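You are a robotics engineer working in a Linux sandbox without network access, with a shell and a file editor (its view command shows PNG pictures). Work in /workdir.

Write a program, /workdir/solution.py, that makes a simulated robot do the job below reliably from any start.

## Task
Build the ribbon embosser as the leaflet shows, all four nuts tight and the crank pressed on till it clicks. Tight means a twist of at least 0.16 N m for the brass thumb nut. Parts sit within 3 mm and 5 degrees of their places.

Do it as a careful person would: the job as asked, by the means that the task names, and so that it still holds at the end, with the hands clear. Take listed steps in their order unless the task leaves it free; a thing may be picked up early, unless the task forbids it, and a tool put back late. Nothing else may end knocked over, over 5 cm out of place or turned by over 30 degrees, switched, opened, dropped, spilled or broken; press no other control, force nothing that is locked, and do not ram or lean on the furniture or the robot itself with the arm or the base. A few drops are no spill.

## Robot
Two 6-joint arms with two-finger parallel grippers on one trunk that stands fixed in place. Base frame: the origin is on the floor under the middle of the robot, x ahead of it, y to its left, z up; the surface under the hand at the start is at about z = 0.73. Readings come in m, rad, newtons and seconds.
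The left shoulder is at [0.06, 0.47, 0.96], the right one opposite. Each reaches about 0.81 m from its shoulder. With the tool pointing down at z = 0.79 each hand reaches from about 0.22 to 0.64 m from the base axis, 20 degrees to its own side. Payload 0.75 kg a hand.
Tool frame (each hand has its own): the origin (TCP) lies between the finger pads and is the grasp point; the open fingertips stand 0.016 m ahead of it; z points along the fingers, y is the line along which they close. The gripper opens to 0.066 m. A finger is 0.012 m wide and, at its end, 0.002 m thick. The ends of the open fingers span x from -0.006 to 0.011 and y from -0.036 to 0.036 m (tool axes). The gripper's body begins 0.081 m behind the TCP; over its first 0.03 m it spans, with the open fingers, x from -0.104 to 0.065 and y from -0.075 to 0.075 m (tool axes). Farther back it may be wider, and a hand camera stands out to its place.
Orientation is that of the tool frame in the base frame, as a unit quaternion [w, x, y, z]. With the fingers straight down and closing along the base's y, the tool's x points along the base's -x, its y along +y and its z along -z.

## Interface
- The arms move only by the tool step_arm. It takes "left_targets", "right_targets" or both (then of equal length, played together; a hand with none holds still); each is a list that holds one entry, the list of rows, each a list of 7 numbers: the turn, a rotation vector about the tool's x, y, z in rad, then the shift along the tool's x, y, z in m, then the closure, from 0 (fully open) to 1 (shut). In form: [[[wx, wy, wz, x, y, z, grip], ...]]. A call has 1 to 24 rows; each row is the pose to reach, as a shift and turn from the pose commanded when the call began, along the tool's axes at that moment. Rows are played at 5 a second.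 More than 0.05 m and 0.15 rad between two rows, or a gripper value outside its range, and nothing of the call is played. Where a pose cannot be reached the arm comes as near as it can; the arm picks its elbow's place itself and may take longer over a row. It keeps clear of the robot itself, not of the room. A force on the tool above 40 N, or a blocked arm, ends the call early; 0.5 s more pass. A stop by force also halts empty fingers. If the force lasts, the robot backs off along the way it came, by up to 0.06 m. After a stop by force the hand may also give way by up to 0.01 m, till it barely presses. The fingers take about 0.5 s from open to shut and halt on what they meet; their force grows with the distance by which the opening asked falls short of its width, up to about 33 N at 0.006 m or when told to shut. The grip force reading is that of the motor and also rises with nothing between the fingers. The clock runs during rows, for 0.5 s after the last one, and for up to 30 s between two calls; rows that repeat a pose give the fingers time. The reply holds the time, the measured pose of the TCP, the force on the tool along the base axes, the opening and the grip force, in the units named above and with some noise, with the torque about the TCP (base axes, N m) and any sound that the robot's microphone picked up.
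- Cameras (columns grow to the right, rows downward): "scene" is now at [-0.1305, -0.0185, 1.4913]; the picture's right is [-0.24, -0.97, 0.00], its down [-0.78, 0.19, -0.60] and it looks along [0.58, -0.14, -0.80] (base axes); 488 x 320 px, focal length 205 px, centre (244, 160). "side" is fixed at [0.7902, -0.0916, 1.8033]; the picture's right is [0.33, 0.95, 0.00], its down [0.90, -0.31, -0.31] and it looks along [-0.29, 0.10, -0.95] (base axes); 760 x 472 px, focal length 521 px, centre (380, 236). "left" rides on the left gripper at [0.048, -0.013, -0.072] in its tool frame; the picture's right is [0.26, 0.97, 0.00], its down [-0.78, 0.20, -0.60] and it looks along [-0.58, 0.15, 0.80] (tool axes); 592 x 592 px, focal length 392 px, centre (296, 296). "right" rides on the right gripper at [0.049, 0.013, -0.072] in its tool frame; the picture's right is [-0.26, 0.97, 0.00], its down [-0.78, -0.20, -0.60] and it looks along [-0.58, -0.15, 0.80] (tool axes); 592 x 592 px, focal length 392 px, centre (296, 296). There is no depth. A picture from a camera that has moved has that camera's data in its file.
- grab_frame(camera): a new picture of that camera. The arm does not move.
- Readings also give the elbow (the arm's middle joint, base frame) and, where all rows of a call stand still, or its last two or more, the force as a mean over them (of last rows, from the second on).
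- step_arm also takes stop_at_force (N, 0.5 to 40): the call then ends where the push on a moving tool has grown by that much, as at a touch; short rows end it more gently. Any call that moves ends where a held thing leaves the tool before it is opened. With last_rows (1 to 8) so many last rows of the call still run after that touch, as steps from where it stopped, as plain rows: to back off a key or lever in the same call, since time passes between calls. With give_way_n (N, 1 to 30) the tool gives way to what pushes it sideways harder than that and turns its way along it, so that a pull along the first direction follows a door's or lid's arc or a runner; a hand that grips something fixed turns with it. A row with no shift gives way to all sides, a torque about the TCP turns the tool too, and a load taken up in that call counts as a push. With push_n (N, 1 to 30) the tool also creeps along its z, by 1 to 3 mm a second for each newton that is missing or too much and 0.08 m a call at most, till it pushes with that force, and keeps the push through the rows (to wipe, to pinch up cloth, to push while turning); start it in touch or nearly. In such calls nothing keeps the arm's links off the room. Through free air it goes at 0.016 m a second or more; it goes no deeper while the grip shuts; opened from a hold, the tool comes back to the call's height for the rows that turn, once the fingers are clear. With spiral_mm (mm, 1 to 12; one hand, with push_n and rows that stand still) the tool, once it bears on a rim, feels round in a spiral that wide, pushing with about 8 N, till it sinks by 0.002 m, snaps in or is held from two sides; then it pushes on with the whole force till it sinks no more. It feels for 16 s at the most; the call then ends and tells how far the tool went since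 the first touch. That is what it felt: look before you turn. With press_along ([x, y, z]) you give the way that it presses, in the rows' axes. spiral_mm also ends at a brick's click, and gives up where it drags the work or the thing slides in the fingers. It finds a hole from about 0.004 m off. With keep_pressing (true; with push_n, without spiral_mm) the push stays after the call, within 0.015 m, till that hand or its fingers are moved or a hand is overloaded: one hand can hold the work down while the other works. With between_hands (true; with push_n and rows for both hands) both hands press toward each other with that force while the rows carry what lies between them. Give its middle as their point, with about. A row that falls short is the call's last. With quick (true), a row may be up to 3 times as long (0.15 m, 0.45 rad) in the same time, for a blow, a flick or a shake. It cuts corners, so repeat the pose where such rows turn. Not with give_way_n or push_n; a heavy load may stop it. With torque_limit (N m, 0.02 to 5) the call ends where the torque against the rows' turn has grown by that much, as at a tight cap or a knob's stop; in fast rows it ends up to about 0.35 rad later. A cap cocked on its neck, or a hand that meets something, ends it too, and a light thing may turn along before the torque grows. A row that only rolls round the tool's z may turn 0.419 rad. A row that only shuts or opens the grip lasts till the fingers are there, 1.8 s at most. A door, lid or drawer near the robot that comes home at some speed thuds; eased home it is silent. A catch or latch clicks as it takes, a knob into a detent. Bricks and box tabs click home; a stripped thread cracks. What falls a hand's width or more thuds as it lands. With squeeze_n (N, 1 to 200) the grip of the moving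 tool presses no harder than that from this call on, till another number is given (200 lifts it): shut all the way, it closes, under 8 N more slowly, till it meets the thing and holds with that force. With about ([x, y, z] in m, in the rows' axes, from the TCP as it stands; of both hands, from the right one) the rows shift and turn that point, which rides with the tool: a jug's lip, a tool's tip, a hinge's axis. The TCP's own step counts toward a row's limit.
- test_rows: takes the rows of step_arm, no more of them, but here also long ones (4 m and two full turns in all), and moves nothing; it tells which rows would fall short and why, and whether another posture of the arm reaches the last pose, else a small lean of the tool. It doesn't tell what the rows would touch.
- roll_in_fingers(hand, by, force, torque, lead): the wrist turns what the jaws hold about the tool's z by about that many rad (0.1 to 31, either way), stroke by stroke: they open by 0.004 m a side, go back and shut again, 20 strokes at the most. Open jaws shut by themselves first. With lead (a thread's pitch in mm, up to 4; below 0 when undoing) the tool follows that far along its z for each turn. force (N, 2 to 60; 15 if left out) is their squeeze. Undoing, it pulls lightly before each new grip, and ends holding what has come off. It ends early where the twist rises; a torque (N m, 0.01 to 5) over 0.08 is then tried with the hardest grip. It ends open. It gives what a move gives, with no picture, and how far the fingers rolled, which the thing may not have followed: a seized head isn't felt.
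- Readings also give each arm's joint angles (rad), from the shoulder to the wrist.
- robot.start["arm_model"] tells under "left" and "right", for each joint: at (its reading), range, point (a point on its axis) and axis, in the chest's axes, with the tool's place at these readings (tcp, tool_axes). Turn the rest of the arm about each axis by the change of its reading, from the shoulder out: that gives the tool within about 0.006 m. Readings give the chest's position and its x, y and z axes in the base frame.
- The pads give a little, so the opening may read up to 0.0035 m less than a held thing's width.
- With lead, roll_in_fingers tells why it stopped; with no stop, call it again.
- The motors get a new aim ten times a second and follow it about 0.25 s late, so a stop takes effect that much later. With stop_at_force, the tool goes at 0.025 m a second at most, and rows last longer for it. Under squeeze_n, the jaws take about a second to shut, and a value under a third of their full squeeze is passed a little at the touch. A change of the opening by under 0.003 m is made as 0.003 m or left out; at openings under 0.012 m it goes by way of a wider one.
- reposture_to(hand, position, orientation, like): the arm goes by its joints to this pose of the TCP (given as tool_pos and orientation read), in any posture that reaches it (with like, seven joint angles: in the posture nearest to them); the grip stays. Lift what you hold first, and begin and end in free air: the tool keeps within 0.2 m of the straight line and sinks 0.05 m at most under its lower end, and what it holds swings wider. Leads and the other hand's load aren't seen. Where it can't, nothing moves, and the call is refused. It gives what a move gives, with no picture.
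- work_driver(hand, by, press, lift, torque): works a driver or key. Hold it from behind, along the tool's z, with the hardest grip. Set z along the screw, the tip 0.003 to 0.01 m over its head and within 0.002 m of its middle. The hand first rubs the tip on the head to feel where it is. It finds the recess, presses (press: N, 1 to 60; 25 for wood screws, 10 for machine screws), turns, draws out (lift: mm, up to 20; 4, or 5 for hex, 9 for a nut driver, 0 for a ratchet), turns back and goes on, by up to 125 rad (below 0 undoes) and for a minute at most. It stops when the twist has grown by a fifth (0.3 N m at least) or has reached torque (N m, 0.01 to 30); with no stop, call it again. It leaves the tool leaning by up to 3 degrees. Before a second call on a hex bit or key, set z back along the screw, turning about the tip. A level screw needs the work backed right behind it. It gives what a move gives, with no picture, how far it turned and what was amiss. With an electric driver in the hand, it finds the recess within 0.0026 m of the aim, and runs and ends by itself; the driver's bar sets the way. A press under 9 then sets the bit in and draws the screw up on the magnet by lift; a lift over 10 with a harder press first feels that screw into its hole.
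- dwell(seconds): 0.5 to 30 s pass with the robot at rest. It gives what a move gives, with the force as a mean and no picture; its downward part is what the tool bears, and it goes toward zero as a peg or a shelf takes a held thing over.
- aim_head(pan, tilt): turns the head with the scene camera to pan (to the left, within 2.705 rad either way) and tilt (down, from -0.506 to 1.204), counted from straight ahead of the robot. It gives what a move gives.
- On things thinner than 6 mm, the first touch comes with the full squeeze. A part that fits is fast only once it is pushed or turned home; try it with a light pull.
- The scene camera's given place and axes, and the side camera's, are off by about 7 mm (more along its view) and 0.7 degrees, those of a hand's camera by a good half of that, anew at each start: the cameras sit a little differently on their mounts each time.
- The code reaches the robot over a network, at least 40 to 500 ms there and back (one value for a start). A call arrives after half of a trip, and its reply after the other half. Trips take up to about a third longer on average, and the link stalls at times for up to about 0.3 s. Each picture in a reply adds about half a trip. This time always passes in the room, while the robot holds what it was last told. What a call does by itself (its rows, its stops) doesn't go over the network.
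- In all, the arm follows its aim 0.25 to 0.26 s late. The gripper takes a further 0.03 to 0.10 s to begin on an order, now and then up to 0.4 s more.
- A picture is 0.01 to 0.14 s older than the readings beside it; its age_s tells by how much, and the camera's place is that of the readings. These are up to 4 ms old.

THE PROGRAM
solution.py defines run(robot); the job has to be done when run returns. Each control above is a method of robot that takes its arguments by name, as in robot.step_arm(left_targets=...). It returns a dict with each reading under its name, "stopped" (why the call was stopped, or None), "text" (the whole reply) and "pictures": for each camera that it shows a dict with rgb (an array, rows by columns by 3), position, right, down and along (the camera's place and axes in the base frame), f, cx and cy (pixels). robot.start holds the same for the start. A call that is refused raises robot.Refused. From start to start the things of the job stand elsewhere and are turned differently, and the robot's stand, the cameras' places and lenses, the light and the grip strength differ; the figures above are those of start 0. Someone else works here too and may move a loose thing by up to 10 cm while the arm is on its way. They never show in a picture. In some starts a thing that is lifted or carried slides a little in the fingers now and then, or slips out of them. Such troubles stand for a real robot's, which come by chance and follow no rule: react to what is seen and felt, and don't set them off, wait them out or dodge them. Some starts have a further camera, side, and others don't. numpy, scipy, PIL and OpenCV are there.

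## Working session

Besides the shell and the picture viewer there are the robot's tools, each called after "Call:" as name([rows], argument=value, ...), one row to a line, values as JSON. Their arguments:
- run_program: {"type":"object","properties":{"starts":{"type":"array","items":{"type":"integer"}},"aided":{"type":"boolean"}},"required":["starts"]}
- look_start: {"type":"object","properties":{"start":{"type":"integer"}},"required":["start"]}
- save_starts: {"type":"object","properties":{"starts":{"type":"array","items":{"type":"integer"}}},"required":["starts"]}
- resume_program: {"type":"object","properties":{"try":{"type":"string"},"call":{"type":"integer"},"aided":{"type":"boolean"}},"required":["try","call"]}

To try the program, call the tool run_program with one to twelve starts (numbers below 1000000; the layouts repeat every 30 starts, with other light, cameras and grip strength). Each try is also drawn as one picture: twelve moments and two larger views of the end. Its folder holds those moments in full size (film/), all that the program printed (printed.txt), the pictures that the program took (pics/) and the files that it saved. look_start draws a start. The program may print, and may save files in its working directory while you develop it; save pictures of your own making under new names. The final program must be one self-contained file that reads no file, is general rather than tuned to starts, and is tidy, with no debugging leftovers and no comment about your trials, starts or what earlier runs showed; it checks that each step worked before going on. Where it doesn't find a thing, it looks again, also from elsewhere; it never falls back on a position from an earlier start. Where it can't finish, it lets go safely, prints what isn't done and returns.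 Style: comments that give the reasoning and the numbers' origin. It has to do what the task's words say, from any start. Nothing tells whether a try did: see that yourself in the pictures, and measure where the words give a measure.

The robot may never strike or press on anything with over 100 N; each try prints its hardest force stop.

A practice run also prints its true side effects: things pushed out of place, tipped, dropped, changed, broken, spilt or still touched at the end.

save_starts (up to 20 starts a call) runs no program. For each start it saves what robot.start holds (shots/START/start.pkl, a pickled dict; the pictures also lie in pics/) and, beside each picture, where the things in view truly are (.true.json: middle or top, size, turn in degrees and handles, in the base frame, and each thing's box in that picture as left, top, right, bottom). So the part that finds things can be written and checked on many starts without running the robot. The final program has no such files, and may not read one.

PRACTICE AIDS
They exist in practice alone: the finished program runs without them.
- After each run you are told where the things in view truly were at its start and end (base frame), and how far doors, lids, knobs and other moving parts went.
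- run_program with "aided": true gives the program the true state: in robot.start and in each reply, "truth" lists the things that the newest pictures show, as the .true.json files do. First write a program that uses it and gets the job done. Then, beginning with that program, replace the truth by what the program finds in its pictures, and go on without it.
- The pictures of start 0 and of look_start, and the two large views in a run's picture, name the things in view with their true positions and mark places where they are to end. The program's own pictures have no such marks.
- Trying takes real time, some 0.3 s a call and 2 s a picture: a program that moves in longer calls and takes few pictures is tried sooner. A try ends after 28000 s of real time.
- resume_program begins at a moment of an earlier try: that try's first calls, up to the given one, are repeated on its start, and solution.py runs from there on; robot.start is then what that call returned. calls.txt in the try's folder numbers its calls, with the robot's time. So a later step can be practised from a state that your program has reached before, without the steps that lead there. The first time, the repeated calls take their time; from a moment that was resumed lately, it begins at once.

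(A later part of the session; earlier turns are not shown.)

```bash
cd /workdir; cat src/h_bench.py src/i_plan.py
```

```text
# ---------------------------------------------------------------- the bench: what is known, and looking

DOWN = pose(axes=np.diag([-1.0, 1.0, -1.0]))       # fingers straight down, the hand camera looking ahead
TABLE_HEIGHT = 0.73                                # from the task's description; the pictures refine it


class Thing:
    def __init__(self, kind, T):
        self.kind, self.pose = kind, T
        self.seat = None                                # once fitted: its pose in the frame
        self.votes, self.views, self.guesses = 0.0, [], []      # what speaks for its being there
        self.setbacks = np.zeros(len(kind.grips))       # by grip: a cost for having failed

    @property
    def middle(self):
        return apply(self.pose, self.kind.middle)


class Bench:
    def __init__(self, robot):
        self.robot = robot
        self.arms = [Arm(robot, side) for side in ("left", "right")]
        self.frame = None
        self.things, self.busy_with = [], None
        self.dice = np.random.default_rng(0)
        self.sightings = []         # of the frame: (arm, joints, its pose in the camera, weights)

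    # ------------------------------------------------------------ moving about

    def placed(self, without=()):
        """The solids of the parts that aren't in a hand, with their poses."""
        return [(t.kind.solid, t.pose if t.seat is None else self.frame @ t.seat) for t in self.things
                if t not in without and not any(arm.held and arm.held[0] is t for arm in self.arms)]

    def built(self):
        return [(t.kind.solid, self.frame @ t.seat) for t in self.things if t.seat is not None]

    def relief(self, without=(), moving=None):
        """The obstacles, less some things; for an arm that is to move, the other hand is among them."""
        solids = [(FRAME, self.frame), (SURROUNDINGS, self.frame)] + self.placed(without)
        if moving and not self.is_parked(self.other(moving)):
            solids += self.other(moving).solids()
        return Relief(apply(self.frame, TABLE_TOP * MM * Z)[2], solids)

    @staticmethod
    def sweep(arm):
        """Points on the fingers, as they are and as they are told to be, and on what they hold."""
        if arm.held:
            thing, in_hand = arm.held
            return np.r_[finger_points(arm.width), apply(in_hand, thing.kind.points)]
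        return np.r_[finger_points(arm.width), finger_points(arm.opening)]

    @staticmethod
    def parking(arm):
        """High on its own side, where the other arm never comes."""
        return arm.joints(pose([0.31, 0.46 * arm.sign, 1.03]) @ DOWN)

    def other(self, arm):
        return self.arms[arm is self.arms[0]]

    def is_parked(self, arm):
        return np.abs(arm.q - self.parking(arm)).max() < 0.1

    def park(self, arm):
        if not self.is_parked(arm):
            self.travel(arm, self.parking(arm), alone=False)

    def travel(self, arm, q, alone=True):
        if alone:
            self.park(self.other(arm))
        out, *onward = route(arm, self.relief(moving=None if alone else arm), q, self.sweep(arm))
        if arm.adrift:
            arm.follow(out, free=False)
            arm.reposture(arm.q + arm.lead(arm.q)[0])
            arm.follow(*onward)
        else:
            arm.follow(out, *onward)

    def viewpoint(self, arm, target, distance, elevation, heading, relief, shown=None):
        """A free posture from which the hand camera sees a point, about as asked.

        heading is the direction of view, counted from that in which the shoulder sees the point.
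        If there are points to be shown, it matters more that the frame hides few of them.
        """
        bearing = arm.bearing(target)
        swivel, lean, roll, farther = np.array(list(itertools.product(
            np.arange(-3, 4) * 20 * DEG, np.arange(-1, 5) * 15 * DEG, np.arange(-5, 6) * 30 * DEG, (1, 1.25, 1.6)))).T
        tools = spins(2, bearing + swivel) @ spins(1, -lean) @ DOWN @ spins(2, roll)
        cameras = tools @ arm.mount
        sight = cameras[:, :3, :3] @ unit(np.array([0, -0.2, 1]))       # just above the fingertips
        eyes = target - sight * (distance * farther)[:, None]
        tools[:, :3, 3] = eyes - cameras[:, :3, 3]
        q = arm.joints(tools)
        askew = np.angle(np.exp(1j * (np.arctan2(sight[:, 1], sight[:, 0]) - bearing - heading)))
        cost = (strain(q) + np.abs(np.arcsin(-sight[:, 2]) - elevation) / (20 * DEG) + 3 * (farther - 1)
                + np.abs(askew) * np.cos(elevation) / (20 * DEG) + 0.1 * np.abs(q - arm.q).sum(1))
        best, points = np.argsort(cost)[:min(500, np.isfinite(cost).sum())], self.sweep(arm)
        if shown is not None:
            walls = np.concatenate([apply(T, solid.triangles) for solid, T in [(FRAME, self.frame)] + self.built()])
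            best = best[relief.clear(tools[best], points, 2)][:150]
            best = sorted(best, key=lambda k: cost[k] + 10 * hidden(shown - eyes[k], walls - eyes[k]).mean())
        for k in best:
            ray = np.linspace(target - 0.04 * sight[k], eyes[k], 80)
            if relief.clear(tools[k], points, 2) and (shown is not None or (ray[:, 2] > relief.at(ray)).all()):
                return q[k]
        raise Trouble("the %s hand has no place to look from" % arm.side)

    def look_at(self, arm, target, distance, elevation, heading=0.0, alone=True, shown=None):
        arm.opening = FULL_OPENING
        relief = self.relief(moving=None if alone else arm)
        self.travel(arm, self.viewpoint(arm, target, distance, elevation, heading, relief, shown), alone)
        return arm.look()

    # ------------------------------------------------------------ the frame, and calibration

    def spot_frame(self):
        """Sets the frame roughly: it is the largest teal patch within reach that the head sees."""
        for pan, tilt in ((0, 0.9), (0.4, 0.9), (-0.4, 0.9), (0, 0.6)):
            self.robot.aim_head(pan=pan, tilt=tilt)
            view = View(self.robot.grab_frame(camera="scene")["pictures"]["scene"])
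            r, g, b = np.moveaxis(cv2.blur(view.rgb, (3, 3)) + 5, 2, 0)
            teal = (np.minimum(g, b) > 1.35 * r) & (np.abs(np.log(b / g)) < 0.22)
            _, _, stats, centres = cv2.connectedComponentsWithStats(teal.astype(np.uint8))
            places = view.on_level(centres, TABLE_HEIGHT + 0.04)
            areas = stats[:, 4] * (np.linalg.norm(places - view.camera[:3, 3], axis=1) / view.f) ** 2
            areas[0] = 0
            areas[(np.abs(places[:, :2] - [0.5, 0]) > [0.25, 0.45]).any(1)] = 0
            if areas.max() > 0.008:         # half of its base plate
                self.frame = pose([*places[areas.argmax(), :2], TABLE_HEIGHT - TABLE_TOP * MM])
                return
        raise Trouble("the frame is nowhere to be seen")

    def mount_camera(self, arm):
        """Finds where the camera sits on the hand, from the fingers at three openings."""
        prior = spread(np.eye(4), np.array([3, 3, 5.5]) * MM, 0.5 * DEG)
        usual, error, good = inv(from_twist(np.array(CAMERA_MOUNTS[arm.side]))), np.eye(4), 0
        for opening in (FULL_OPENING, 40 * MM, 14 * MM, FULL_OPENING, 50 * MM, 28 * MM):
            arm.grip(opening)
            view = arm.look()
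            view.camera, view.free = np.eye(4), np.ones_like(view.free)
            solid = Solid.joined([(fingers(arm.width), usual)])
            fit = find(view, solid, error, prior, slack=6, worth=2000)
            if fit.score < 0.55:            # far off: try again from where that has led
                fit = find(view, solid, fit.pose, prior, slack=6, worth=2000)
            if fit.score > 0.48:
                error, prior, good = fit.pose, fit.information / (1 if good else 20), good + 1
                arm.mount = inv(error @ usual)
            if good == 3:
                return
        raise Trouble("the %s hand's camera doesn't make out the fingers" % arm.side)

    def in_the_way(self, arm):
        """What hides parts of the frame from a hand's camera."""
        return self.built() + arm.solids()[2:] + ([] if self.is_parked(self.other(arm)) else self.other(arm).solids()[1:])

    def frame_as_seen(self, arm, view, place):
        """The frame's pose as a picture has it, which takes out what error the calibration leaves near that place."""
        middle = pose(place)
        prior = spread(self.frame @ middle, np.array([1.5, 1.5, 0.6]) * MM, 0.1 * DEG)
        fit = find(view, Solid.joined([(FRAME, inv(middle))]), self.frame @ middle, prior, self.in_the_way(arm), slack=3)
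        return fit.pose @ inv(middle) if fit.score > 0.3 and fit.count > 100 else self.frame

    def sight_frame(self, arm, view, shift=2.5 * MM, angle=0.6 * DEG, guesses=None):
        """Notes the frame's pose in a picture, for calibrating. False if it isn't made out."""
        guesses = [self.frame] if guesses is None else guesses
        prior = spread(self.frame, shift, angle)
        if len(guesses) > 1:
            guesses = sorted(guesses, key=lambda T: -scan(view, FRAME, T, prior, slack=8, draws=4000)[0])[:3]
        fit = max((find(view, FRAME, T, prior, self.in_the_way(arm), worth=200) for T in guesses), key=lambda fit: fit.score)
        if fit.score < 0.4 or fit.count < 120:
            return False
        # Beside the fit's own error, encoder steps and play put the hand 0.5 mm and 0.12 degrees off.
        hand = inv(fit.pose) @ arm.pose
        carry = np.block([[hand[:3, :3], np.zeros((3, 3))], [np.cross(hand[:3, 3], hand[:3, :3].T).T, hand[:3, :3]]])
        noise = np.linalg.inv(fit.information) + (carry * np.repeat([0.12 * DEG, 0.5 * MM], 3) ** 2) @ carry.T
        self.sightings.append((arm, view.q, inv(view.camera) @ fit.pose, np.linalg.inv(np.linalg.cholesky(noise))))
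        return True

    def calibrate(self):
        """Fits the arms' errors and the frame's pose to all sightings of the frame.

        The sizes expected of the errors: a degree or so in the arm's joints and several in the
        wrist's; the frame stands level on the mat.
        """
        level = pose([*self.frame[:2, 3], TABLE_HEIGHT - TABLE_TOP * MM])
        sizes = np.r_[np.tile(np.r_[np.array([1.2, 0.8, 0.8, 3, 2, 5, 0.3, 0.3, 0.3]) * DEG, [0.6 * MM] * 3], 2),
                      0.1 * DEG, 0.1 * DEG, 1.0, 0.05, 0.05, 2 * MM]

        def residuals(x):
            parts, errors = [x], x * sizes
            for k, arm in enumerate(self.arms):
                own = [s[1:] for s in self.sightings if s[0] is arm]
                if own:
                    q, seen, weights = (np.array(column) for column in zip(*own))
                    off = inv(level @ from_twist(errors[24:])) @ arm.tool(q, errors[12 * k:12 * k + 12]) @ arm.mount @ seen
                    twists = np.c_[Rotation.from_matrix(off[:, :3, :3]).as_rotvec(), off[:, :3, 3]]
                    parts.append((weights @ twists[..., None]).ravel())
            return np.concatenate(parts)

        start = np.r_[self.arms[0].errors, self.arms[1].errors, to_twist(inv(level) @ self.frame)] / sizes
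        errors = least_squares(residuals, start, loss="soft_l1", f_scale=2.5, ftol=1e-4).x * sizes
        self.arms[0].errors, self.arms[1].errors = errors[:12], errors[12:24]
        self.frame = level @ from_twist(errors[24:])

    def get_bearings(self, arm):
        """Calibrates one arm on the frame.

        The first looks are taken with the fingers about upright: then the large error in the
        wrist's roll only turns and shifts the frame on the table, which a search can cover.
        """
        seen = 0
        for distance, elevation, heading in ((0.36, 63, 0), (0.3, 63, 25), (0.3, 45, -30), (0.2, 35, 30), (0.27, 80, 0),
                                             (0.36, 50, 15), (0.3, 55, -15), (0.25, 45, 0)):
            view = self.look_at(arm, apply(self.frame, 0.08 * Z), distance, elevation * DEG, heading * DEG)
            if seen:
                found = self.sight_frame(arm, view, (8 if seen < 3 else 3) * MM, (1.5 if seen < 3 else 0.8) * DEG)
            else:
                self.mount_camera(arm)
                arm.grip(FULL_OPENING)
                found = self.sight_frame(arm, arm.look(), np.array([20, 20, 4]) * MM, np.array([0.7, 0.7, 2]) * DEG,
                                         self.frame @ spins(2, np.arange(-90, 90, 5) * DEG))
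            if found:
                seen += 1
                self.calibrate()
            if seen == 5:
                return
        raise Trouble("the %s hand's camera doesn't make out the frame" % arm.side)

    def get_ready(self):
        for arm in self.arms:
            arm.reposture(self.parking(arm))
        self.spot_frame()
        for arm in self.arms:
            self.get_bearings(arm)


# ---------------------------------------------------------------- choosing arms and grips
# Most seats can only be reached with the hand leaning, and some parts lie on their sides or beyond
# the reach of the arm that has to fit them. So a part may be set down on the way and gripped anew.

APPROACH = 55 * MM          # the empty hand comes and goes along its fingers, from this far
GAPS = (20 * MM, 13 * MM, 7 * MM)   # how much wider than a part the fingers open, where there is room
STOPOVER_COST = 2.0


class Station:
    """A pose at which a part is taken or left; way leads from there into free air.

    The part may be turned from that pose by the slack, about each axis, if the hand needs it.
    """

    def __init__(self, T, way, cost=0.0, drop=0.0, slack=0.0):
        self.pose, self.way, self.cost, self.drop, self.slack = T, way, cost, drop, slack

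    def variants(self):
        turns = np.array(list(itertools.product((0, -1, 1), repeat=3)))[:27 if self.slack else 1]
        return [Station(self.pose @ turn(v * self.slack), self.way, self.cost + 0.2 * np.abs(v) @ [0.5, 1, 1]) for v in turns]


def reach_costs(arm, grips, station):
    """For each grip: how hard it is for the arm to work at a station; infinite if it can't."""
    tools = station.pose @ grips
    costs = np.full(tools.shape[:-2], np.inf)
    wrists = tools[..., :3, 3] - HAND * tools[..., :3, 2]
    hopeful = (tools[..., 2, 2] < -0.1) & (np.linalg.norm(wrists - arm.shoulder[:3, 3], axis=-1) < 0.61)
    tools = tools[hopeful]
    q = arm.joints(np.array([tools, tools @ pose(-APPROACH * Z), pose(station.way) @ tools]))
    smooth = np.abs(q - q[0]).max((0, 2)) < 0.9
    # An upright hand is the surest, and a leaning one sees more with its camera on top.
    costs[hopeful] = (np.where(smooth, strain(q).max(0), np.inf) + 0.8 * (1 + tools[:, 2, 2])
                      + 0.15 * np.maximum(-tools[:, 2, 0], 0))
    return costs


def approach(tools):
    return tools[..., None, :, :] @ np.array([pose(-back * Z) for back in APPROACH * np.linspace(0, 1, 7) ** 1.5])


def squeeze_costs(relief, tools, width, station):
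    """For each tool pose: a cost for little room round the hand at a station, infinite for none.

    The fingers' inner faces need no margin, for the part between them guides them.
    """
    loaded = np.array([pose(share * station.way) for share in np.linspace(0, 1, 8) ** 1.5]) @ tools[:, None]
    costs = 0.3 * (relief.room(approach(tools), finger_points(min(width + GAPS[1], FULL_OPENING)), 0).min(1) < 0)
    for path, opening in ((approach(tools), width + GAPS[2]), (loaded, width + 3 * MM)):
        points = finger_points(opening)
        room = relief.room(path, points, 0).min(1)
        costs += np.where((room > 0) & (relief.room(path, BODY_POINTS, 1).min(1) > 0), 0, np.inf)
        costs += 0.15 * np.clip(1 - room / (3 * MM), 0, 1) + 0.2 * (relief.room(path, BODY_POINTS, 2).min(1) < 0)
        costs += 0.25 * (relief.room(path, points[points[:, 2] < 5 * MM], 1).min(1) < 0)
    return costs


def lift_off(kind, T, cost=0.0):
    return Station(T, (10 * MM + 0.15 * kind.radius) * Z, cost)


def stopovers(frame, relief, thing, count=150):
    """Free places for a part to rest, upright or as it lies, chiefly between the two arms.

    They are on the mat's near half, for the far one has the cradles of the rollers and tables.
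    """
    kind = thing.kind
    x, y, yaw = np.array(list(itertools.product(range(MAT[0] + 25, -55, 15), range(MAT[2] + 25, MAT[3] - 20, 20),
                                                np.arange(0, 360, 15) * DEG))).T
    poses = spins(2, yaw)
    poses[:, :3, 3] = np.c_[x, y, np.full(len(x), MAT_TOP)] * MM
    poses = frame @ poses
    order = np.argsort(np.abs(poses[:, 1, 3]) + poses[:, 0, 3] / 2 + 0.2 * np.random.default_rng(0).random(len(x)))
    lying = np.argmax([(kind.symmetries[:, :3, :3] @ rest[2, :3] @ thing.pose[2, :3]).max() for rest in kind.rests])
    stops, level = [], apply(frame, MAT_TOP * MM * Z)[2]
    for rest in {0, lying}:
        places = poses[order[:4000]] @ kind.rests[rest]
        points = apply(places, kind.points)
        free = (np.abs(relief.at(points) - level) < 2 * MM) & (relief.at(points, relief.grown[2]) < level + 14 * MM)
        stops += [lift_off(kind, T, 1.0 * (rest > 0)) for T in places[free.all(1)][:count // (3 if rest else 1)]]
    return stops


def plan(arms, relief, thing, goals, stops=(), direct=True):
    """The cheapest chain of moves that takes a thing to one of the goals, by a stop unless it may go direct.

    Returns its cost and its first move: (arm, grip's number, symmetry's number, where to). Room is
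    costly to check, so it is only checked for chains that would otherwise be the best.
    """
    kind = thing.kind
    stations = [lift_off(kind, thing.pose), *stops, *goals]
    first_goal = 1 + len(stops)
    first_reach = len(stations) if direct else first_goal
    variants = np.array([[reach_costs(arm, kind.grips, station) for arm in arms] for station in stations], np.float32)
    costs = variants.min(-1) + (kind.grip_costs + thing.setbacks) / 2        # by station, arm and grip
    costs[first_goal:, :, ~kind.firm] = np.inf
    fees, checked = np.array([station.cost for station in stations]), {}
    while True:
        to_go = np.array([np.inf] * first_goal + [0] * len(goals))
        for _ in range(3):
            arrive = costs + (to_go + fees)[:, None, None]
            arrive[0] = np.inf
            leave = (costs[:first_goal] + arrive.min(0)).reshape(first_goal, -1)
            leave[0] = (costs[0] + arrive[:first_reach].min(0)).ravel()
            to_go[:first_goal] = leave.min(1) + STOPOVER_COST
        if not np.isfinite(to_go[0]):
            return np.inf, None
        chain, here = [], 0
        while here < first_goal:
            a, g = np.unravel_index(leave[here].argmin(), costs.shape[1:])
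            chain += [(here, a, g), (int(arrive[:None if here else first_reach, a, g].argmin()), a, g)]
            here = chain[-1][0]
        unchecked = [key for key in chain if key not in checked]
        if not unchecked:
            _, a, g = chain[0]
            return to_go[0] - STOPOVER_COST, (arms[a], g, checked[chain[0]], stations[chain[1][0]])
        for key in unchecked:
            station, g, own = stations[key[0]], key[2], variants[key]
            possible = np.isfinite(own)
            before = own.min()
            own[possible] += squeeze_costs(relief, station.pose @ kind.grips[g, possible], kind.widths[g], station)
            checked[key] = own.argmin()
            costs[key] += own.min() - before


def destination(arm, relief, stations):
    """The best of the stations for what the arm holds, as it holds it: (station, the part's pose there)."""
    thing, in_hand = arm.held
    grips = thing.kind.symmetries @ inv(in_hand)
    places = [(station, variant) for station in stations for variant in station.variants()]
    costs = np.array([reach_costs(arm, grips, variant) + variant.cost for _, variant in places])
    best = np.inf, None, None
    for k in np.argsort(costs, axis=None):
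        (station, variant), symmetry = places[k // len(grips)], k % len(grips)
        if costs.flat[k] >= best[0]:
            break
        cost = costs.flat[k] + squeeze_costs(relief, variant.pose @ grips[[symmetry]], arm.width, variant)[0]
        if cost < best[0]:
            best = cost, station, variant.pose @ thing.kind.symmetries[symmetry]
    return best[1:]


def widest_opening(relief, tool, width):
    """How far the fingers may open round a part of that width."""
    for gap in GAPS:
        opening = min(width + gap, FULL_OPENING)
        if relief.room(approach(tool), finger_points(opening), 0).min() > 1 * MM:
            break
    return opening
```

```bash
cd /workdir; cat src/k_handling.py src/l_seats.py
```

```text
# ---------------------------------------------------------------- taking and leaving parts

class Handler(Surveyor):
    def refit(self, view, thing, shift, angle):
        """Corrects the pose of a lying thing from a close picture."""
        prior = lying_prior(self.frame, thing.kind, thing.pose, shift, angle)
        fit = find(view, thing.kind.solid, thing.pose, prior, self.neighbours(thing))
        if fit.score < 0.27:
            raise Trouble("the %s is no longer where it was" % thing.kind.name)
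        thing.pose = fit.pose

    def check_hold(self, arm, view, doubts=(((1.5, 0.4, 1.5), 0.4), ((3, 0.6, 3), (2, 8, 1.5))), others=()):
        """Corrects the held part's pose in the hand. False if too little of it is in sight for that.

        It may have slid, or swung round the closing line: doubts gives the mm and degrees to expect
        in each case. A swing is hard to see from some sides, so it is believed only if it fits clearly better.
        """
        thing, in_hand = arm.held
        solid, tips = Solid.joined([(thing.kind.solid, pose(-TIP) @ in_hand)]), arm.pose @ pose(TIP)
        thing.pose = arm.pose @ in_hand
        fits = [find(view, solid, tips, spread(np.eye(4), np.array(shift) * MM, np.array(angle) * DEG),
                     [*self.neighbours(thing), *others]) for shift, angle in doubts]
        fit = fits[1] if fits[1].score > 1.15 * fits[0].score else fits[0]
        in_sight = fit.count >= 40
        if (in_sight and fit.score < 0.27) or arm.width < EMPTY:
            raise Trouble("the %s isn't seen in the fingers" % thing.kind.name)
        if in_sight:
            thing.pose = fit.pose @ pose(-TIP) @ in_hand
            arm.held = thing, inv(arm.pose) @ thing.pose
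        return in_sight

    def take(self, arm, thing, number, symmetry):
        kind = thing.kind
        grip, width = kind.grips[number, symmetry], kind.widths[number]
        thing.setbacks[number] += 0.3
        self.park(self.other(arm))
        arm.opening = widest_opening(self.relief([thing]), thing.pose @ grip, width)
        self.travel(arm, arm.joints(thing.pose @ grip @ pose(-APPROACH * Z)))
        for back, shift, angle in ((25 * MM, 4 * MM, 6 * DEG), (10 * MM, 1.5 * MM, 2 * DEG)):
            self.refit(arm.look(), thing, shift, angle)
            arm.follow((arm.line(thing.pose @ grip @ pose(-back * Z)), SLOW))
        arm.reach(thing.pose @ grip)
        # Shutting centres the part between the fingers and turns it parallel to them.
        off = to_twist(inv(arm.pose) @ thing.pose @ grip) * [1, 1, 0, 1, 0, 1]
        arm.held, arm.taken_at = (thing, from_twist(off) @ inv(grip)), arm.pose
        arm.grip(0)
        if not max(width - 5 * MM, EMPTY) < arm.width < width + 2.5 * MM:
            raise Trouble("the fingers didn't shut on the %s as they should" % kind.name)
        arm.follow((arm.line(pose(lift_off(kind, thing.pose).way) @ arm.pose), GENTLE * 1.5), free=False)
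        self.check_hold(arm, arm.look())

    def bring(self, arm, T, step=GENTLE * 1.5, free=True):
        """Moves the held part straight to a pose. Returns what is still missing to there."""
        arm.follow((arm.line(T @ inv(arm.held[1])), step), free=free)
        return T[:3, 3] - (arm.pose @ arm.held[1])[:3, 3]

    def let_go(self, arm):
        thing, in_hand = arm.held
        thing.pose = arm.pose @ in_hand
        arm.grip(widest_opening(self.relief(), arm.pose, arm.width + 1 * MM))
        arm.held = None
        arm.draw_back()

    def set_down(self, arm, T):
        thing = arm.held[0]
        self.check_hold(arm, arm.look())
        self.bring(arm, pose(5 * MM * Z) @ T)
        self.bring(arm, pose(-2 * MM * Z) @ T, GENTLE, free=False)
        self.let_go(arm)
        thing.pose, thing.setbacks = T, 0 * thing.setbacks

    def put_back(self, arm):
        """Returns what the hand holds to where it was taken, a place that is sure to suit the grip."""
        thing = arm.held[0]
        if apart(arm.pose, arm.taken_at)[0] > 30 * MM:
            self.travel(arm, arm.joints(pose(lift_off(thing.kind, thing.pose).way) @ arm.taken_at))
        arm.follow((arm.line(arm.taken_at), GENTLE), free=False)
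        self.let_go(arm)

    def choose(self, kind, goals):
        """The loose part of a kind that is easiest to bring to one of the goals, and the first move for it."""
        plans = []
        for detours in (False, True):
            for thing in self.loose(kind):
                # One that leans on the mat's edge sits askew in the fingers, so it is laid flat first.
                relief, direct = self.relief([thing]), not at_edge(self.frame, kind, thing.pose)
                stops = stopovers(self.frame, relief, thing) if detours else ()
                cost, move = plan(self.arms, relief, thing, goals, stops, direct)
                if move is not None:
                    plans.append((cost, thing, *move))
            if plans and min(p[0] for p in plans) < STOPOVER_COST + 0.5:
                break
        if not plans:
            raise Trouble("no %s is to be had" % kind.name)
        return min(plans, key=lambda p: p[0])[1:]

    def fetch(self, kind, goals):
        """Brings a part before one of the goals: (the arm that holds it, that goal, its pose there)."""
        for _ in range(5):
            thing, arm, number, symmetry, station = self.choose(kind, goals)
            self.busy_with = thing
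            self.take(arm, thing, number, symmetry)
            station, T = destination(arm, self.relief(), goals if station in goals else [station])
            if station is None:
                raise Trouble("the %s sits too far askew in the fingers" % kind.name)
            self.travel(arm, arm.joints(pose(station.way) @ T @ inv(arm.held[1])))
            if station in goals:
                return arm, station, T
            self.set_down(arm, T)
        raise Trouble("the %s gets no nearer to its seat" % kind.name)

    def recover(self):
        """After a mishap: empties the hands, and finds the part again."""
        thing = self.busy_with
        place = None if thing is None else thing.middle
        for arm in self.arms:
            if arm.held and arm.width < EMPTY:
                place, arm.held = arm.pose[:3, 3], None
                self.things.remove(thing)
            elif arm.held:
                self.put_back(arm)
                place = thing.middle
            self.park(arm)
        if thing is not None:
            thing.votes, self.busy_with = 0, None
        self.survey(place)


# ---------------------------------------------------------------- seating parts

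HOVER = 14 * MM         # a part is lined up this far short of its seat's mouth
POKES = np.array([(0, 0), (0, 0), (1, 0), (-1, 0), (0, 0), (0, 1), (0, -1), (1, 1), (-1, -1), (1, -1), (-1, 1),
                  (2, 0), (-2, 0), (0, 2), (0, -2), (0, 0)]) * 1.2 * MM


class Seat:
    """Where a part belongs in the frame.

    It comes in along -axis and meets the mouth depth mm before it is home. Where the fingers can't
    follow it so far, it is let go one of the drops short of home, or turned: see releases, which
    are (drop in mm, turn, cost).
    """

    def __init__(self, kind, name, place, depth, drops=(0,), releases=(), axis=Z, axes=None, slack=0):
        self.kind, self.name, self.pose = kind, name, pose(np.array(place) * MM, axes)
        self.depth, self.axis, self.slack = depth * MM, axis, slack * DEG
        self.releases = [*((drop, np.eye(4), drop / 25) for drop in drops), *releases]

    def stations(self, frame):
        axis = frame[:3, :3] @ self.axis
        return [Station(pose(drop * MM * axis) @ frame @ self.pose @ twist, (self.depth + HOVER - drop * MM) * axis,
                        cost, drop * MM, self.slack) for drop, twist, cost in self.releases]


def table_tilts(outward):
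    """A foot that enters 7 mm has play enough to lean by these angles, and rights itself as it drops.
    Leaning, it finds the socket corner first, and gives the fingers room at the end of their reach."""
    return [(6.5, turn(x * DEG * X) @ turn(outward * 6 * DEG * Y), abs(x) / 25) for x in (-6, 6, -11, 11, -16, 16)]


SIDES = (("left", POST_Y), ("right", -POST_Y))
SEATS = [*(Seat(WHITE, side + " white bearing", (0, y, SLOT_FLOOR), 83, (0, 10, 20)) for side, y in SIDES),
         Seat(PLAIN, "black roller", (0, 0, 38.5), 74, (0, 3)),
         *(Seat(BLACK, side + " black bearing", (0, y, 38.8), 69, (0, 8, 16)) for side, y in SIDES),
         Seat(BRASS, "brass roller", (0, 0, 72.4), 40, (0, 3)),
         *(Seat(BLUE, side + " blue bearing", (0, y, 72.8), 35, (0, 5, 10, 16)) for side, y in SIDES),
         *(Seat(SPRING, side + " spring", (0, y, 87), 21) for side, y in SIDES),
         *(Seat(BAR, side + " bridge bar", (0, y, POST_TOP), 23.3, (0, 6)) for side, y in SIDES),
         *(Seat(NUT, "%s %s nut" % (end, side), (x, y, 119), 12.1, (4.5,)) for side, y in SIDES
           for end, x in (("far", STUD_X), ("near", -STUD_X))),
         *(Seat(TRAY, end + " feed table", (i * SOCKET_X, 0, BASE_TOP), 13.4, (), table_tilts(i), slack=2)
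           for end, i in (("far", 1), ("near", -1))),
         Seat(CRANK, "crank", (0, -98.4, 72.4), 18.3, (), [(1, turn(-a * DEG * Y), a / 200) for a in range(50, 141, 10)],
              -Y, turn(90 * DEG * Y)[:3, :3])]


class Fitter(Handler):
    """In these methods home is the part's pose in the frame, and heights count from there along the seat's axis."""

    def line_up(self, arm, seat, home, height):
        """Brings the held part to that height, and returns the frame as seen from there."""
        view = arm.look()
        self.check_hold(arm, view)
        frame = self.frame_as_seen(arm, view, seat.pose[:3, 3] + seat.depth * seat.axis)
        self.bring(arm, frame @ pose(height * seat.axis) @ home)
        return frame

    def enter(self, arm, seat, home, end):
        """Gets the held part into the mouth of its seat. Returns the frame as seen from there.

        A part that lands on the rim stops the soft arm short, and is tried again a little aside.
        """
        across = np.array([X, np.cross(seat.axis, X)])
        deep = max(seat.depth - 9 * MM, end - 1 * MM)
        for attempt, aside in enumerate(POKES):
            if attempt % 4 == 0:
                self.line_up(arm, seat, home, seat.depth + 8 * MM)
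                frame = self.line_up(arm, seat, home, seat.depth + 4 * MM)
            axis, start = frame[:3, :3] @ seat.axis, frame @ pose(aside @ across)
            self.bring(arm, start @ pose((seat.depth + 2 * MM) * seat.axis) @ home, GENTLE, free=False)
            miss = self.bring(arm, start @ pose(deep * seat.axis) @ home, GENTLE, free=False)
            if deep - miss @ axis < seat.depth - 3.5 * MM:
                return frame
            self.bring(arm, start @ pose((seat.depth + (HOVER if attempt % 4 == 3 else 7 * MM)) * seat.axis) @ home, free=False)
        raise Trouble("the %s doesn't go in" % seat.name)

    def insert(self, arm, seat, home, drop):
        """Slides the held part into its seat, till it is drop short of home."""
        end = drop if drop else -2 * MM
        frame = self.enter(arm, seat, home, end)
        for height in [*np.arange(seat.depth - 28 * MM, end + 5 * MM, -20 * MM), end]:
            self.bring(arm, frame @ pose(height * seat.axis) @ home, GENTLE, free=False)

    def watch(self, watcher, arm, seat):
        """Corrects the held part's pose by the other hand's picture. Returns its pose in the frame."""
        view = watcher.look()
        view.camera = self.frame @ inv(self.frame_as_seen(watcher, view, seat.pose[:3, 3])) @ view.camera
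        if not self.check_hold(arm, view, ((1.2, 1.2), (2, (3, 7, 3))), arm.solids()[1:2]):
            raise Trouble("the %s isn't seen from the other side" % seat.kind.name)
        return inv(self.frame) @ arm.held[0].pose

    def plant(self, arm, seat, home, drop):
        """Sets a feed table's foot into its socket, watched by the other hand, for the plate hides the foot.

        The leaning foot comes down off centre, so that its lowest corner is sure to get in, and
        then slides into that corner of the socket.
        """
        watcher, thing = self.other(arm), arm.held[0]
        self.check_hold(arm, arm.look())
        self.look_at(watcher, apply(self.frame, seat.pose[:3, 3] + 30 * MM * Z), 0.16, 50 * DEG, 0, alone=False,
                     shown=apply(self.frame @ pose(seat.depth * Z) @ home, thing.kind.points[::3]))
        lean = home[:3, 2] * [1, 1, 0]
        corner, touch = np.sign(lean), seat.depth + np.abs(lean) @ [10 * MM, 15 * MM, 0]
        goal = home

        def move(aside, height):
            self.bring(arm, self.frame @ pose(aside * MM * corner + height * Z) @ goal, GENTLE, free=height > touch)

        for away in (1.2, 2.0, 0.5, 2.8, 1.2):
            for height in (touch + 6 * MM, touch + 3 * MM):
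                # Turning the hand costs reach, so the part keeps what it is turned amiss, up to the slack.
                amiss = to_twist(inv(home) @ self.watch(watcher, arm, seat))[:3]
                goal = home @ turn(np.clip(amiss, -seat.slack / 2, seat.slack / 2))
                move(-away, height)
            move(-away, touch - 3.5 * MM)
            move(0.3, seat.depth - 3 * MM)
            move(-0.5, drop - 0.5 * MM)
            off = self.watch(watcher, arm, seat)[:3, 3] - home[:3, 3]
            if off[2] < seat.depth - 4 * MM and np.abs(off[:2]).max() < 3 * MM:
                return
            move(0, touch + 7 * MM)
        raise Trouble("the %s doesn't go in" % seat.name)

    def push_home(self, arm, seat, home):
        """Pushes the held part onto a tight peg, harder step by step, till it is home."""
        self.line_up(arm, seat, home, seat.depth + 6 * MM)
        frame = self.line_up(arm, seat, home, seat.depth)
        axis, goal = frame[:3, :3] @ seat.axis, frame @ home @ inv(arm.held[1])
        self.bring(arm, frame @ pose(9 * MM * seat.axis) @ home, GENTLE, free=False)
        for force in (4, 8, 11, 14, 17, 20, 23, 26):
            height = (arm.pose[:3, 3] - goal[:3, 3]) @ axis
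            if height < -0.7 * MM:
                break
            arm.press(pose(height * axis) @ goal, -force * axis)
        arm.press(arm.pose, 0 * axis)

    def sight_in_seat(self, arm, view, thing, seat, home, highest):
        """The fit of a part somewhere on its way into a seat; its pose is given in the frame."""
        frame = self.frame_as_seen(arm, view, seat.pose[:3, 3])
        others = self.neighbours(thing, frame)
        fit = max((find(view, thing.kind.solid, T, spread(T, 1.5 * MM, 2 * DEG), others)
                   for T in (frame @ pose(height * seat.axis) @ home for height in np.arange(0, highest + 1 * MM, 4 * MM))),
                  key=lambda fit: (fit.score - 0.2) * np.sqrt(fit.count))
        fit.pose = inv(frame) @ fit.pose
        return fit

    def confirm(self, arm, thing, seat, home, drop):
        """Makes sure by sight that a part that was let go is home."""
        thing.pose = self.frame @ home
        for heading in (None, 0, 0.7, -0.7):
            view = arm.look() if heading is None else self.look_at(arm, thing.middle, 0.15, 45 * DEG, heading)
            fit = self.sight_in_seat(arm, view, thing, seat, home, drop + 8 * MM)
            off = apply(fit.pose, thing.kind.middle) - apply(home, thing.kind.middle)
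            if fit.score > 0.35 and fit.count > 60 and abs(off @ seat.axis) < 2 * MM and np.linalg.norm(off) < 3 * MM:
                thing.seat = home
                return
        raise Trouble("the %s isn't seen in its seat" % seat.name)
```

```bash
cd /workdir; cat src/m_nuts.py src/n_crank.py src/z_run.py dev/hooks.py dev/tail_b.py dev/tail_x.py
```

```text
# ---------------------------------------------------------------- the nuts
# Few studs can be reached with the hand upright, so the whole hand swings round the stud, stroke
# by stroke, leaning as much as it must.

PITCH, THREAD = 1 * MM, 6.3 * MM        # a nut slides down its stud till it is this far over the bar
# N m. The task asks for 0.16 and the mean of two readings is good to 0.02; the fingers slip at about 0.3.
TIGHT, TIGHT_ENOUGH = 0.24, 0.19
STROKE_STEP, STROKE_OPENING = 7.5 * DEG, 36 * MM        # a step is just short of the largest turn of a row
STROKE_GRIPS = [grip for grip, *_ in pinches((0, 0, 8.5), Y, 25, -Z, range(0, 61, 10), 2.5)]


def best_stroke(arms, relief, place):
    """The arm, and its tool poses step by step, for the best clockwise stroke round a nut at that place."""
    options, points = [], finger_points(STROKE_OPENING)
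    for arm, grip in itertools.product(arms, STROKE_GRIPS):
        tools = place @ spins(2, -np.arange(70) * STROKE_STEP) @ grip
        q = arm.joints(tools)
        pace = np.abs(np.diff(q, axis=0, prepend=q[:1])).max(1) / STROKE_STEP        # of the fastest joint
        costs = np.maximum(strain(q), strain(arm.joints(pose(THREAD * Z) @ tools))) + 0.1 * pace
        costs[(pace > 3) | ~relief.clear(tools, points, 0)] = np.inf
        ends = np.where(strain(arm.joints(tools @ pose(-APPROACH * Z))) < np.inf, 0, np.inf)
        for steps in range(6, 23, 2):                   # as many as one call has rows for
            total = np.lib.stride_tricks.sliding_window_view(costs, steps + 1).mean(1) + ends[:-steps] + ends[steps:]
            k = total.argmin()
            options.append((total[k] + 14 / steps + 0.8 * (1 + grip[2, 2]), arm, tools[k:k + steps + 1]))
    cost, arm, tools = min(options, key=lambda option: option[0])
    if not np.isfinite(cost):
        raise Trouble("neither hand can turn that nut")
    return arm, tools


def twist(arm):
    """The torque on a nut between the fingers, as the wrist's roll feels it: that joint has hardly any friction."""
    along = arm.pose[:3, 2]
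    return arm.reply[arm.side + "_wrist_torque"] @ along / along[2]


class NutRunner(Fitter):
    def gauge(self, arm, thing, seat, height):
        """Sees how high a nut that is on its stud, at about that height, stands over the bar, and its shift from home."""
        view = arm.look()
        frame = self.frame_as_seen(arm, view, seat.pose[:3, 3])
        guess = frame @ pose(height * Z) @ seat.pose
        fit = find(view, NUT.solid, guess, spread(guess, np.array([0.5, 0.5, 2]) * MM, 0.5 * DEG), self.neighbours(thing, frame))
        if fit.score < 0.25:
            raise Trouble("the %s isn't seen on its stud" % seat.name)
        return (inv(frame @ seat.pose) @ fit.pose)[2, 3], fit.pose[:3, 3] - (self.frame @ seat.pose)[:3, 3]

    @staticmethod
    def tighten(arm, path):
        """Makes a stroke bit by bit, and ends it once the nut is tight. Returns the highest twist felt."""
        arm.grip(0)
        highest = 0.0
        for bit in path.reshape(-1, 2, 6):
            arm.follow((bit, FAST), free=False)
            felt = twist(arm)
            if felt > max(highest, TIGHT_ENOUGH):
                arm.grip(0)
                felt = (felt + twist(arm)) / 2
            highest = max(highest, felt)
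            if highest > TIGHT:
                break
        return highest

    def screw_down(self, thing, seat):
        """Turns a nut down its thread, with a look after every few strokes, till it is tight on the bar."""
        thing.seat, height, reached, hard_strokes = seat.pose, THREAD, 0.0, 0
        arm, tools = best_stroke(self.arms, self.relief([thing]), self.frame @ seat.pose)
        descent = PITCH * (len(tools) - 1) * STROKE_STEP / (2 * np.pi)

        def done():
            return reached > (TIGHT if hard_strokes < 3 else TIGHT_ENOUGH)

        for _ in range(9):
            if apart(arm.pose, tools[0])[0] > 20 * MM or arm.adrift:
                self.park(self.other(arm))
                arm.opening = STROKE_OPENING
                self.travel(arm, arm.joints(pose(height * Z) @ tools[0] @ pose(-APPROACH * Z)))
                arm.follow((arm.line(pose(height * Z) @ tools[0] @ pose(-15 * MM * Z)), SLOW))
            height, shift = self.gauge(arm, thing, seat, height)
            if height > 1.2 * MM:
                reached, hard_strokes = 0.0, 0
            if done():
                arm.draw_back()
                return
            arm.reach(pose(shift) @ tools[0])
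            try:
                for _ in range(int(np.ceil(2.4 * MM / descent))):
                    # The hand bears down a little, and more on a nut that has yet to reach the thread.
                    path = arm.joints(pose(shift - (1.5 * MM + max(height - THREAD, 0)) * Z) @ tools[1:])
                    if height > 0.3 * MM:
                        arm.opening = 0
                        arm.follow((path, FAST), free=False, wait=1)
                    else:
                        felt = self.tighten(arm, path)
                        reached, hard_strokes = max(reached, felt), hard_strokes + (felt > 0.1)
                        arm.grip(STROKE_OPENING)
                    sunk = np.clip(height + 0.3 * MM, 0, descent)
                    height, shift, arm.opening = height - sunk, shift - sunk * Z, STROKE_OPENING
                    back = arm.joints(pose(shift) @ tools)
                    arm.follow((back[max(np.abs(back - arm.q).sum(1).argmin() - 1, 0)::-1], FAST), wait=1)
                    if done():
                        break
            except Stopped:             # the fingers have slipped off
                arm.grip(STROKE_OPENING)
                arm.draw_back()
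        raise Trouble("the %s doesn't get tight" % seat.name)


# ---------------------------------------------------------------- the crank
# As it lies it can only go on with its arm about level. Its bore is loose until the click, so if it
# were let go like that it would swing and work its way off; and the click takes more than a grip holds.

HANDLE, BOSS = np.array([42, -22, 0]) * MM, np.array([-1.5, -5.4, 0]) * MM      # BOSS: behind the hub, a little above its axis


class Cranker(NutRunner):
    def wind_down(self, arm, seat):
        """Takes the handle round to the bottom, letting it turn in a light grip."""
        tool, crank = arm.pose, arm.pose @ arm.held[1]
        axis, handle = self.frame[:3, 1], apply(crank, HANDLE)
        angle = np.arctan2(crank[:3, 0] @ self.frame[:3, 0], -crank[:3, 0] @ self.frame[:3, 2])
        relief, options = self.relief(), []
        for along in np.arange(-20 * DEG, angle, 10 * DEG):         # how far the hand turns with it
            tools = np.array([turn(share * angle * axis, crank[:3, 3]) @ turn(share * (along - angle) * axis, handle) @ tool
                              for share in np.linspace(0, 1, 16)[1:]])
            whole = np.r_[tools, approach(tools[-1])]
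            if relief.clear(whole, finger_points(arm.width + GAPS[1]), 0).all():
                options.append((strain(arm.joints(whole)).max() + 0.8 * (1 + tools[-1, 2, 2]) - 0.2 * along, tools))
        cost, tools = min(options, key=lambda option: option[0], default=(np.inf, None))
        if not np.isfinite(cost):
            raise Trouble("the hand has no room to turn the crank down")
        try:
            arm.grip(0, squeeze_n=4)
            arm.follow((arm.joints(tools), SLOW), free=False)
            arm.reach(tools[-1])
            arm.held = arm.held[0], inv(arm.pose) @ turn(angle * axis, crank[:3, 3]) @ crank
            self.let_go(arm)
        finally:
            arm.grip(arm.opening, squeeze_n=200)

    def poking_pose(self, arm, point, direction):
        """The pose in which an arm's shut fingertips best push on a point."""
        heading, lean, roll = np.array(list(itertools.product(range(0, 360, 10), range(0, 81, 10), range(0, 360, 30)))).T * DEG
        tools = spins(2, heading) @ spins(1, -lean) @ DOWN @ spins(2, roll)
        tools[:, :3, 3] = point - tools[:, :3, :3] @ TIP
        q = arm.joints(np.array([tools, tools @ pose(-APPROACH * Z), pose(15 * MM * direction) @ tools]))
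        # Pushing along the fingers, or else across their narrow side, keeps the touch near their middle.
        costs = (strain(q).max(0) + 3 * (1 - tools[:, :3, 2] @ direction) + np.abs(tools[:, :3, 0] @ direction)
                 + 0.15 * np.maximum(-tools[:, 2, 0], 0) + np.where(np.abs(q - q[0]).max((0, 2)) < 0.9, 0, np.inf))
        relief = self.relief()
        for k in np.argsort(costs)[:np.isfinite(costs).sum()]:
            path = pose(-8 * MM * direction) @ approach(tools[k])
            if relief.clear(path, finger_points(0), 0).all() and relief.room(path, BODY_POINTS, 2).min() > 0:
                return tools[k]
        raise Trouble("the %s hand has no room to push" % arm.side)

    def press_on(self, arm, thing, seat):
        """Pushes the hanging crank along its shaft with the shut fingertips, harder step by step, till it clicks."""
        arm.clicked, direction = False, self.frame[:3, 1]
        for _ in range(3):
            view = self.look_at(arm, thing.middle, 0.14, 45 * DEG, 20 * DEG)
            fit = self.sight_in_seat(arm, view, thing, seat, seat.pose, 12 * MM)
            if fit.score < 0.3:
                raise Trouble("the crank isn't seen on its shaft")
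            thing.pose = self.frame @ fit.pose
            tool = self.poking_pose(arm, apply(thing.pose, BOSS), direction)
            arm.grip(0)
            self.travel(arm, arm.joints(pose(-8 * MM * direction) @ tool @ pose(-APPROACH * Z)))
            arm.follow((arm.line(pose(-8 * MM * direction) @ tool), SLOW))
            arm.reach(pose(-3 * MM * direction) @ tool)
            arm.follow((arm.line(pose(5 * MM * direction) @ tool), GENTLE), free=False)
            with contextlib.suppress(Stopped):
                for force in range(4, 33, 4):           # the task gives 25 N at most
                    ahead = (arm.pose[:3, 3] - tool[:3, 3]) @ direction
                    if arm.clicked or apart(arm.pose, pose(ahead * direction) @ tool)[0] > 7 * MM:
                        break
                    arm.press(pose(ahead * direction) @ tool, force * direction)
            arm.press(arm.pose, 0 * direction)
            arm.follow((arm.line(pose(-8 * MM * direction) @ tool), GENTLE), free=False)
            arm.draw_back()
            if arm.clicked:
                return
        raise Trouble("the crank doesn't click")


# ---------------------------------------------------------------- the job

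class Builder(Cranker):
    def fill(self, seat):
        arm, station, T = self.fetch(seat.kind, seat.stations(self.frame))
        thing, home = arm.held[0], pose(-station.drop * seat.axis) @ inv(self.frame) @ T
        try:
            if seat.kind is SPRING:
                self.push_home(arm, seat, home)
            elif seat.kind is TRAY:
                self.plant(arm, seat, home, station.drop)
            else:
                self.insert(arm, seat, home, station.drop)
        except Trouble:
            if arm.width > EMPTY:
                self.bring(arm, pose(station.way) @ T, free=False)
            raise
        if seat.kind is CRANK:
            self.wind_down(arm, seat)
            self.press_on(arm, thing, seat)
            self.look_at(arm, thing.middle, 0.14, 45 * DEG, 20 * DEG)
            self.confirm(arm, thing, seat, seat.pose, 0)
        elif seat.kind is NUT:
            self.let_go(arm)
            self.screw_down(thing, seat)
        else:
            self.let_go(arm)
            self.confirm(self.other(arm) if seat.kind is TRAY else arm, thing, seat, seat.kind.nearest(seat.pose, pose(axes=home[:3, :3])), station.drop)
        self.busy_with = None

# ---- development hooks
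import pickle,time,sys
np.set_printoptions(precision=2,suppress=True,linewidth=200)
_LOG=open('log.txt','w');_B=[None]
def log(*a): print('%d'%CALLS[0],*a,file=_LOG,flush=True)
CALLS=[0]
class Counting:
    def __init__(s,r): s.r=r;s.start=r.start;s.Refused=r.Refused;s.last=r.start;s.truth=r.start.get('truth')
    def __getattr__(s,n):
        f=getattr(s.r,n)
        def g(**k):
            r=f(**k);CALLS[0]+=1
            if 'clock' in r and 'left_tool_pos' in r: s.last=r
            if r.get('truth'): s.truth=r['truth']
            t=r.get('text','')
            extra=[l for l in t.split('\n') if l and 'joints allow a turn' not in l and not l.startswith(('clock','left_','right_','chest','head','picture'))]
            if (extra or r.get('stopped')) and n!='grab_frame': log('  TEXT',n,r.get('stopped'),extra)
            return r
        return g
def snapshot(b):
    K={id(v):k for k,v in globals().items() if isinstance(v,Kind)}
    return dict(frame=b.frame,things=[dict(t.__dict__,kind=K[id(t.kind)],views=[],guesses=[]) for t in b.things],
        arms=[{k:(v if k!='held' or v is None else (b.things.index(v[0]),v[1])) for k,v in a.__dict__.items() if k not in('robot','reply','last_view')} for a in b.arms],
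        sightings=[(b.arms.index(s[0]),)+s[1:] for s in b.sightings],extra={k:v for k,v in b.__dict__.items() if k not in('frame','things','arms','sightings','robot','busy_with')})
def restore(b,d):
    b.frame=d['frame'];b.things=[];b.__dict__.update(d['extra'])
    for t in d['things']:
        k=globals()[t['kind']];n=Thing(k,None);n.__dict__.update(t,kind=k,setbacks=n.setbacks);b.things.append(n)
    for a,s in zip(b.arms,d['arms']):
        a.__dict__.update(s);a.origin=s.get('origin',a.command)
        if a.held: a.held=(b.things[a.held[0]],a.held[1])
    b.sightings=[(b.arms[s[0]],)+s[1:] for s in d['sightings']]
_look=Arm.look
def look(s):
    v=_look(s);b=_B[0]
    pickle.dump(dict(pic=dict(rgb=cv2.imencode('.png',v.rgb.astype(np.uint8))[1],f=v.f,cx=v.centre[0]+.5,cy=v.centre[1]+.5,position=v.given[:3,3],right=v.given[:3,0],down=v.given[:3,1],along=v.given[:3,2]),call=CALLS[0],side=s.side,camera=v.camera,given=v.given,q=v.q,width=s.width,tool=s.pose,truth=s.robot.truth,state=snapshot(b)),open('view%04d.pkl'%CALLS[0],'wb'))
    return v
Arm.look=look
_find=find
def find(view,solid,guess,prior,*a,**k):
    f=_find(view,solid,guess,prior,*a,**k);e=f.pose@inv(guess)
    if sys._getframe(2).f_code.co_name!='sight_in_seat' or sys._getframe(1).f_code.co_name=='frame_as_seen': log('  find %s score %.2f n %d shift %s turn %s'%(sys._getframe(1).f_code.co_name,f.score,f.count,(f.pose[:3,3]-guess[:3,3])*1e3,to_twist(e)[:3]/DEG))
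    return f
_grip=Arm.grip
def grip(s,o,**k):
    _grip(s,o,**k)
    if o==0 and sys._getframe(1).f_code.co_name!='tighten': log('  grip width %.1f force %.1f'%(s.width*1e3,s.reply[s.side+'_finger_force']),'miss',s.pose[:3,:3].T@(s.tool(s.aim)[:3,3]-s.pose[:3,3])*1e3,'lean %.0f'%(np.arccos(-s.pose[2,2])/DEG))
Arm.grip=grip
def tr(b,name):
    return [(t['centre'],t['yaw'],t['tilt']) for t in b.robot.truth if name in t['name']]
def wrench(a): return np.r_[a.reply[a.side+'_contact_force']],np.r_[a.reply[a.side+'_wrist_torque']]
_play=Arm.play;_DUMP=open('plays.pkl','wb')
def play(s,c,**k):
    r=False
    try: _play(s,c,**k);r=True
    finally: pickle.dump(dict(call=CALLS[0],side=s.side,command=s.command,aim=s.aim,q=s.q,push=s.push,wrench=np.r_[wrench(s)],width=s.width,held=s.held is not None,ok=r),_DUMP);_DUMP.flush()
    if sys._getframe(2).f_code.co_name in('screw_down','tighten','wind_down') and s.opening==0: log('   st',apply(inv(_B[0].frame)@s.pose,TIP)*1e3,'w %.1f tw %.2f d %.0f'%(s.width*1e3,twist(s),(s.command-s.q)[5]*1e3))
Arm.play=play

def wrap(cls,name,fn):
    old=getattr(cls,name)
    def new(*a,**k):
        r=old(*a,**k);fn(r,*a,**k);return r
    setattr(cls,name,new)
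def held_at(b,a):
    P=inv(b.frame)@a.pose@a.held[1];return P[:3,3]*1e3
wrap(Handler,'bring',lambda r,b,a,T,step=0,free=True: free or log('   bring',held_at(b,a),'miss',r*1e3,wrench(a)[0]))
wrap(Arm,'press',lambda r,a,T,f,*t: log('   press',np.round(f,1),'tip',apply(inv(_B[0].frame)@a.pose,TIP)*1e3,'w %.1f'%(a.width*1e3),*wrench(a)))
def _chosen(r,b,kind,goals):
    t,a,n,sy,st=r;log('PLAN',kind.name,apply(inv(b.frame),t.middle)*1e3,a.side,'grip',n,'goal %d'%goals.index(st) if st in goals else apply(inv(b.frame),st.pose[:3,3])*1e3)
wrap(Handler,'choose',_chosen)
wrap(Handler,'fetch',lambda r,b,k,g: log('FETCHED goal',g.index(r[1]),'drop',r[1].drop*1e3,'q',r[0].joints(r[2]@inv(r[0].held[1]))))
def _sis(f,b,a,v,t,seat,home,hi):
    e=f.pose@inv(home);log(' HOME? %.2f n %d'%(f.score,f.count),(apply(f.pose,t.kind.middle)-apply(home,t.kind.middle))*1e3,to_twist(e)[:3]/DEG)
wrap(Fitter,'sight_in_seat',_sis)
wrap(NutRunner,'gauge',lambda r,b,*a: log(' GAUGE %.1f'%(r[0]*1e3),r[1]*1e3,[(t['centre'],t['yaw']) for t in (b.robot.truth or []) if 'nut' in t['name'] and np.linalg.norm(t['centre']-apply(b.frame,a[2].pose[:3,3]))<0.025]))
_bs=best_stroke
def best_stroke(*a):
    r=_bs(*a);log('STROKE',r[0].side,'lean %.0f arc %d'%(np.arccos(-r[1][0][2,2])/DEG,7.5*len(r[1])-7.5),r[0].joints(r[1][[0,-1]]).ravel());return r
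def _surv(r,b,near=None): log('SURVEY',len(b.things),[(t.kind.name[:7],*(apply(inv(b.frame),t.middle)*1e3).round().astype(int).tolist(),round(float(t.votes))) for t in b.loose() if near is None or np.linalg.norm((t.middle-near)[:2])<0.13])
wrap(Surveyor,'survey',_surv)
_T=Trouble.__init__
def _ti(s,m): Exception.__init__(s,m);log('TROUBLE',m)
Trouble.__init__=_ti
wrap(Fitter,'watch',lambda T,b,w,a,seat: log(' WATCH',(T[:3,3]-seat.pose[:3,3])*1e3,'lean',np.arcsin(T[:2,2])/DEG,'yaw %.1f'%(np.arcsin(T[0,1])/DEG)))

KT={'white lower bearing':WHITE,'black middle bearing':BLACK,'blue upper bearing':BLUE,'red buffer spring':SPRING,'bridge bar':BAR,'feed table':TRAY,'black plain roller':PLAIN,'brass pattern roller':BRASS,'brass thumb nut':NUT}
def from_truth(b,tr):
    c=[t for t in tr if t['name']=='black plain roller']
    for t in tr:
        k=KT.get(t['name'])
        if k is None: continue
        c=np.array(t['centre']);yaw=t['yaw']*DEG+(np.pi/2 if k in(WHITE,BLACK,BLUE,TRAY,BAR) else 0)
        T=pose(c) if k is PLAIN else pose(c+[0,.011,0]) if k is BRASS else pose([c[0],c[1],t['foot_top_z'][0]])@turn(yaw*Z)
        n=Thing(k,T)
        if all(np.linalg.norm(o.middle-n.middle)>0.012 for o in b.things): b.things.append(n)
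def save(b,name): pickle.dump(snapshot(b),open('state_%s_%d.pkl'%(name,CALLS[0]),'wb'));log('SAVED',name,CALLS[0])
def begin(robot,cls):
    c=Counting(robot)
    if 'left' in robot.start.get('pictures',{}) and 'right' in robot.start['pictures'] and robot.start.get('clock',9)<1:
        b=_B[0]=cls(c);return b,False
    c.start=pickle.load(open('/workdir/shots/24/start.pkl','rb'));b=_B[0]=cls(c)
    f=open('/workdir/dev/resume.txt').read().strip()
    restore(b,pickle.load(open(f,'rb')));CALLS[0]=int(f.split('_')[-1][:-4]);return b,True
def run(robot):
    b,resumed=begin(robot,Builder)
    for a in b.arms: a.look()
    b.things=[t for t in b.things if t.seat is not None]
    for t in pickle.load(open('/workdir/runs/024_start24/state_surveyed_383.pkl','rb'))['things']:
        if t['seat'] is None: b.things.append(Thing(globals()[t['kind']],t['pose']));b.things[-1].votes=3
    far=SEATS[16];far.releases=far.releases[-1:]
    def hard():
        for t in b.loose(TRAY): t.setbacks[:]=3;t.setbacks[[378,544,405]]=0
        try: b.fill(far)
        finally:
            for t in b.loose(TRAY): t.setbacks[:]=0
    for job in (lambda:b.fill(SEATS[14]),hard,lambda:b.fill(SEATS[17]),lambda:b.fill(SEATS[18])):
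        try: job()
        except Trouble as e:
            print('TROUBLE',e);b.recover()
        save(b,'job')
```

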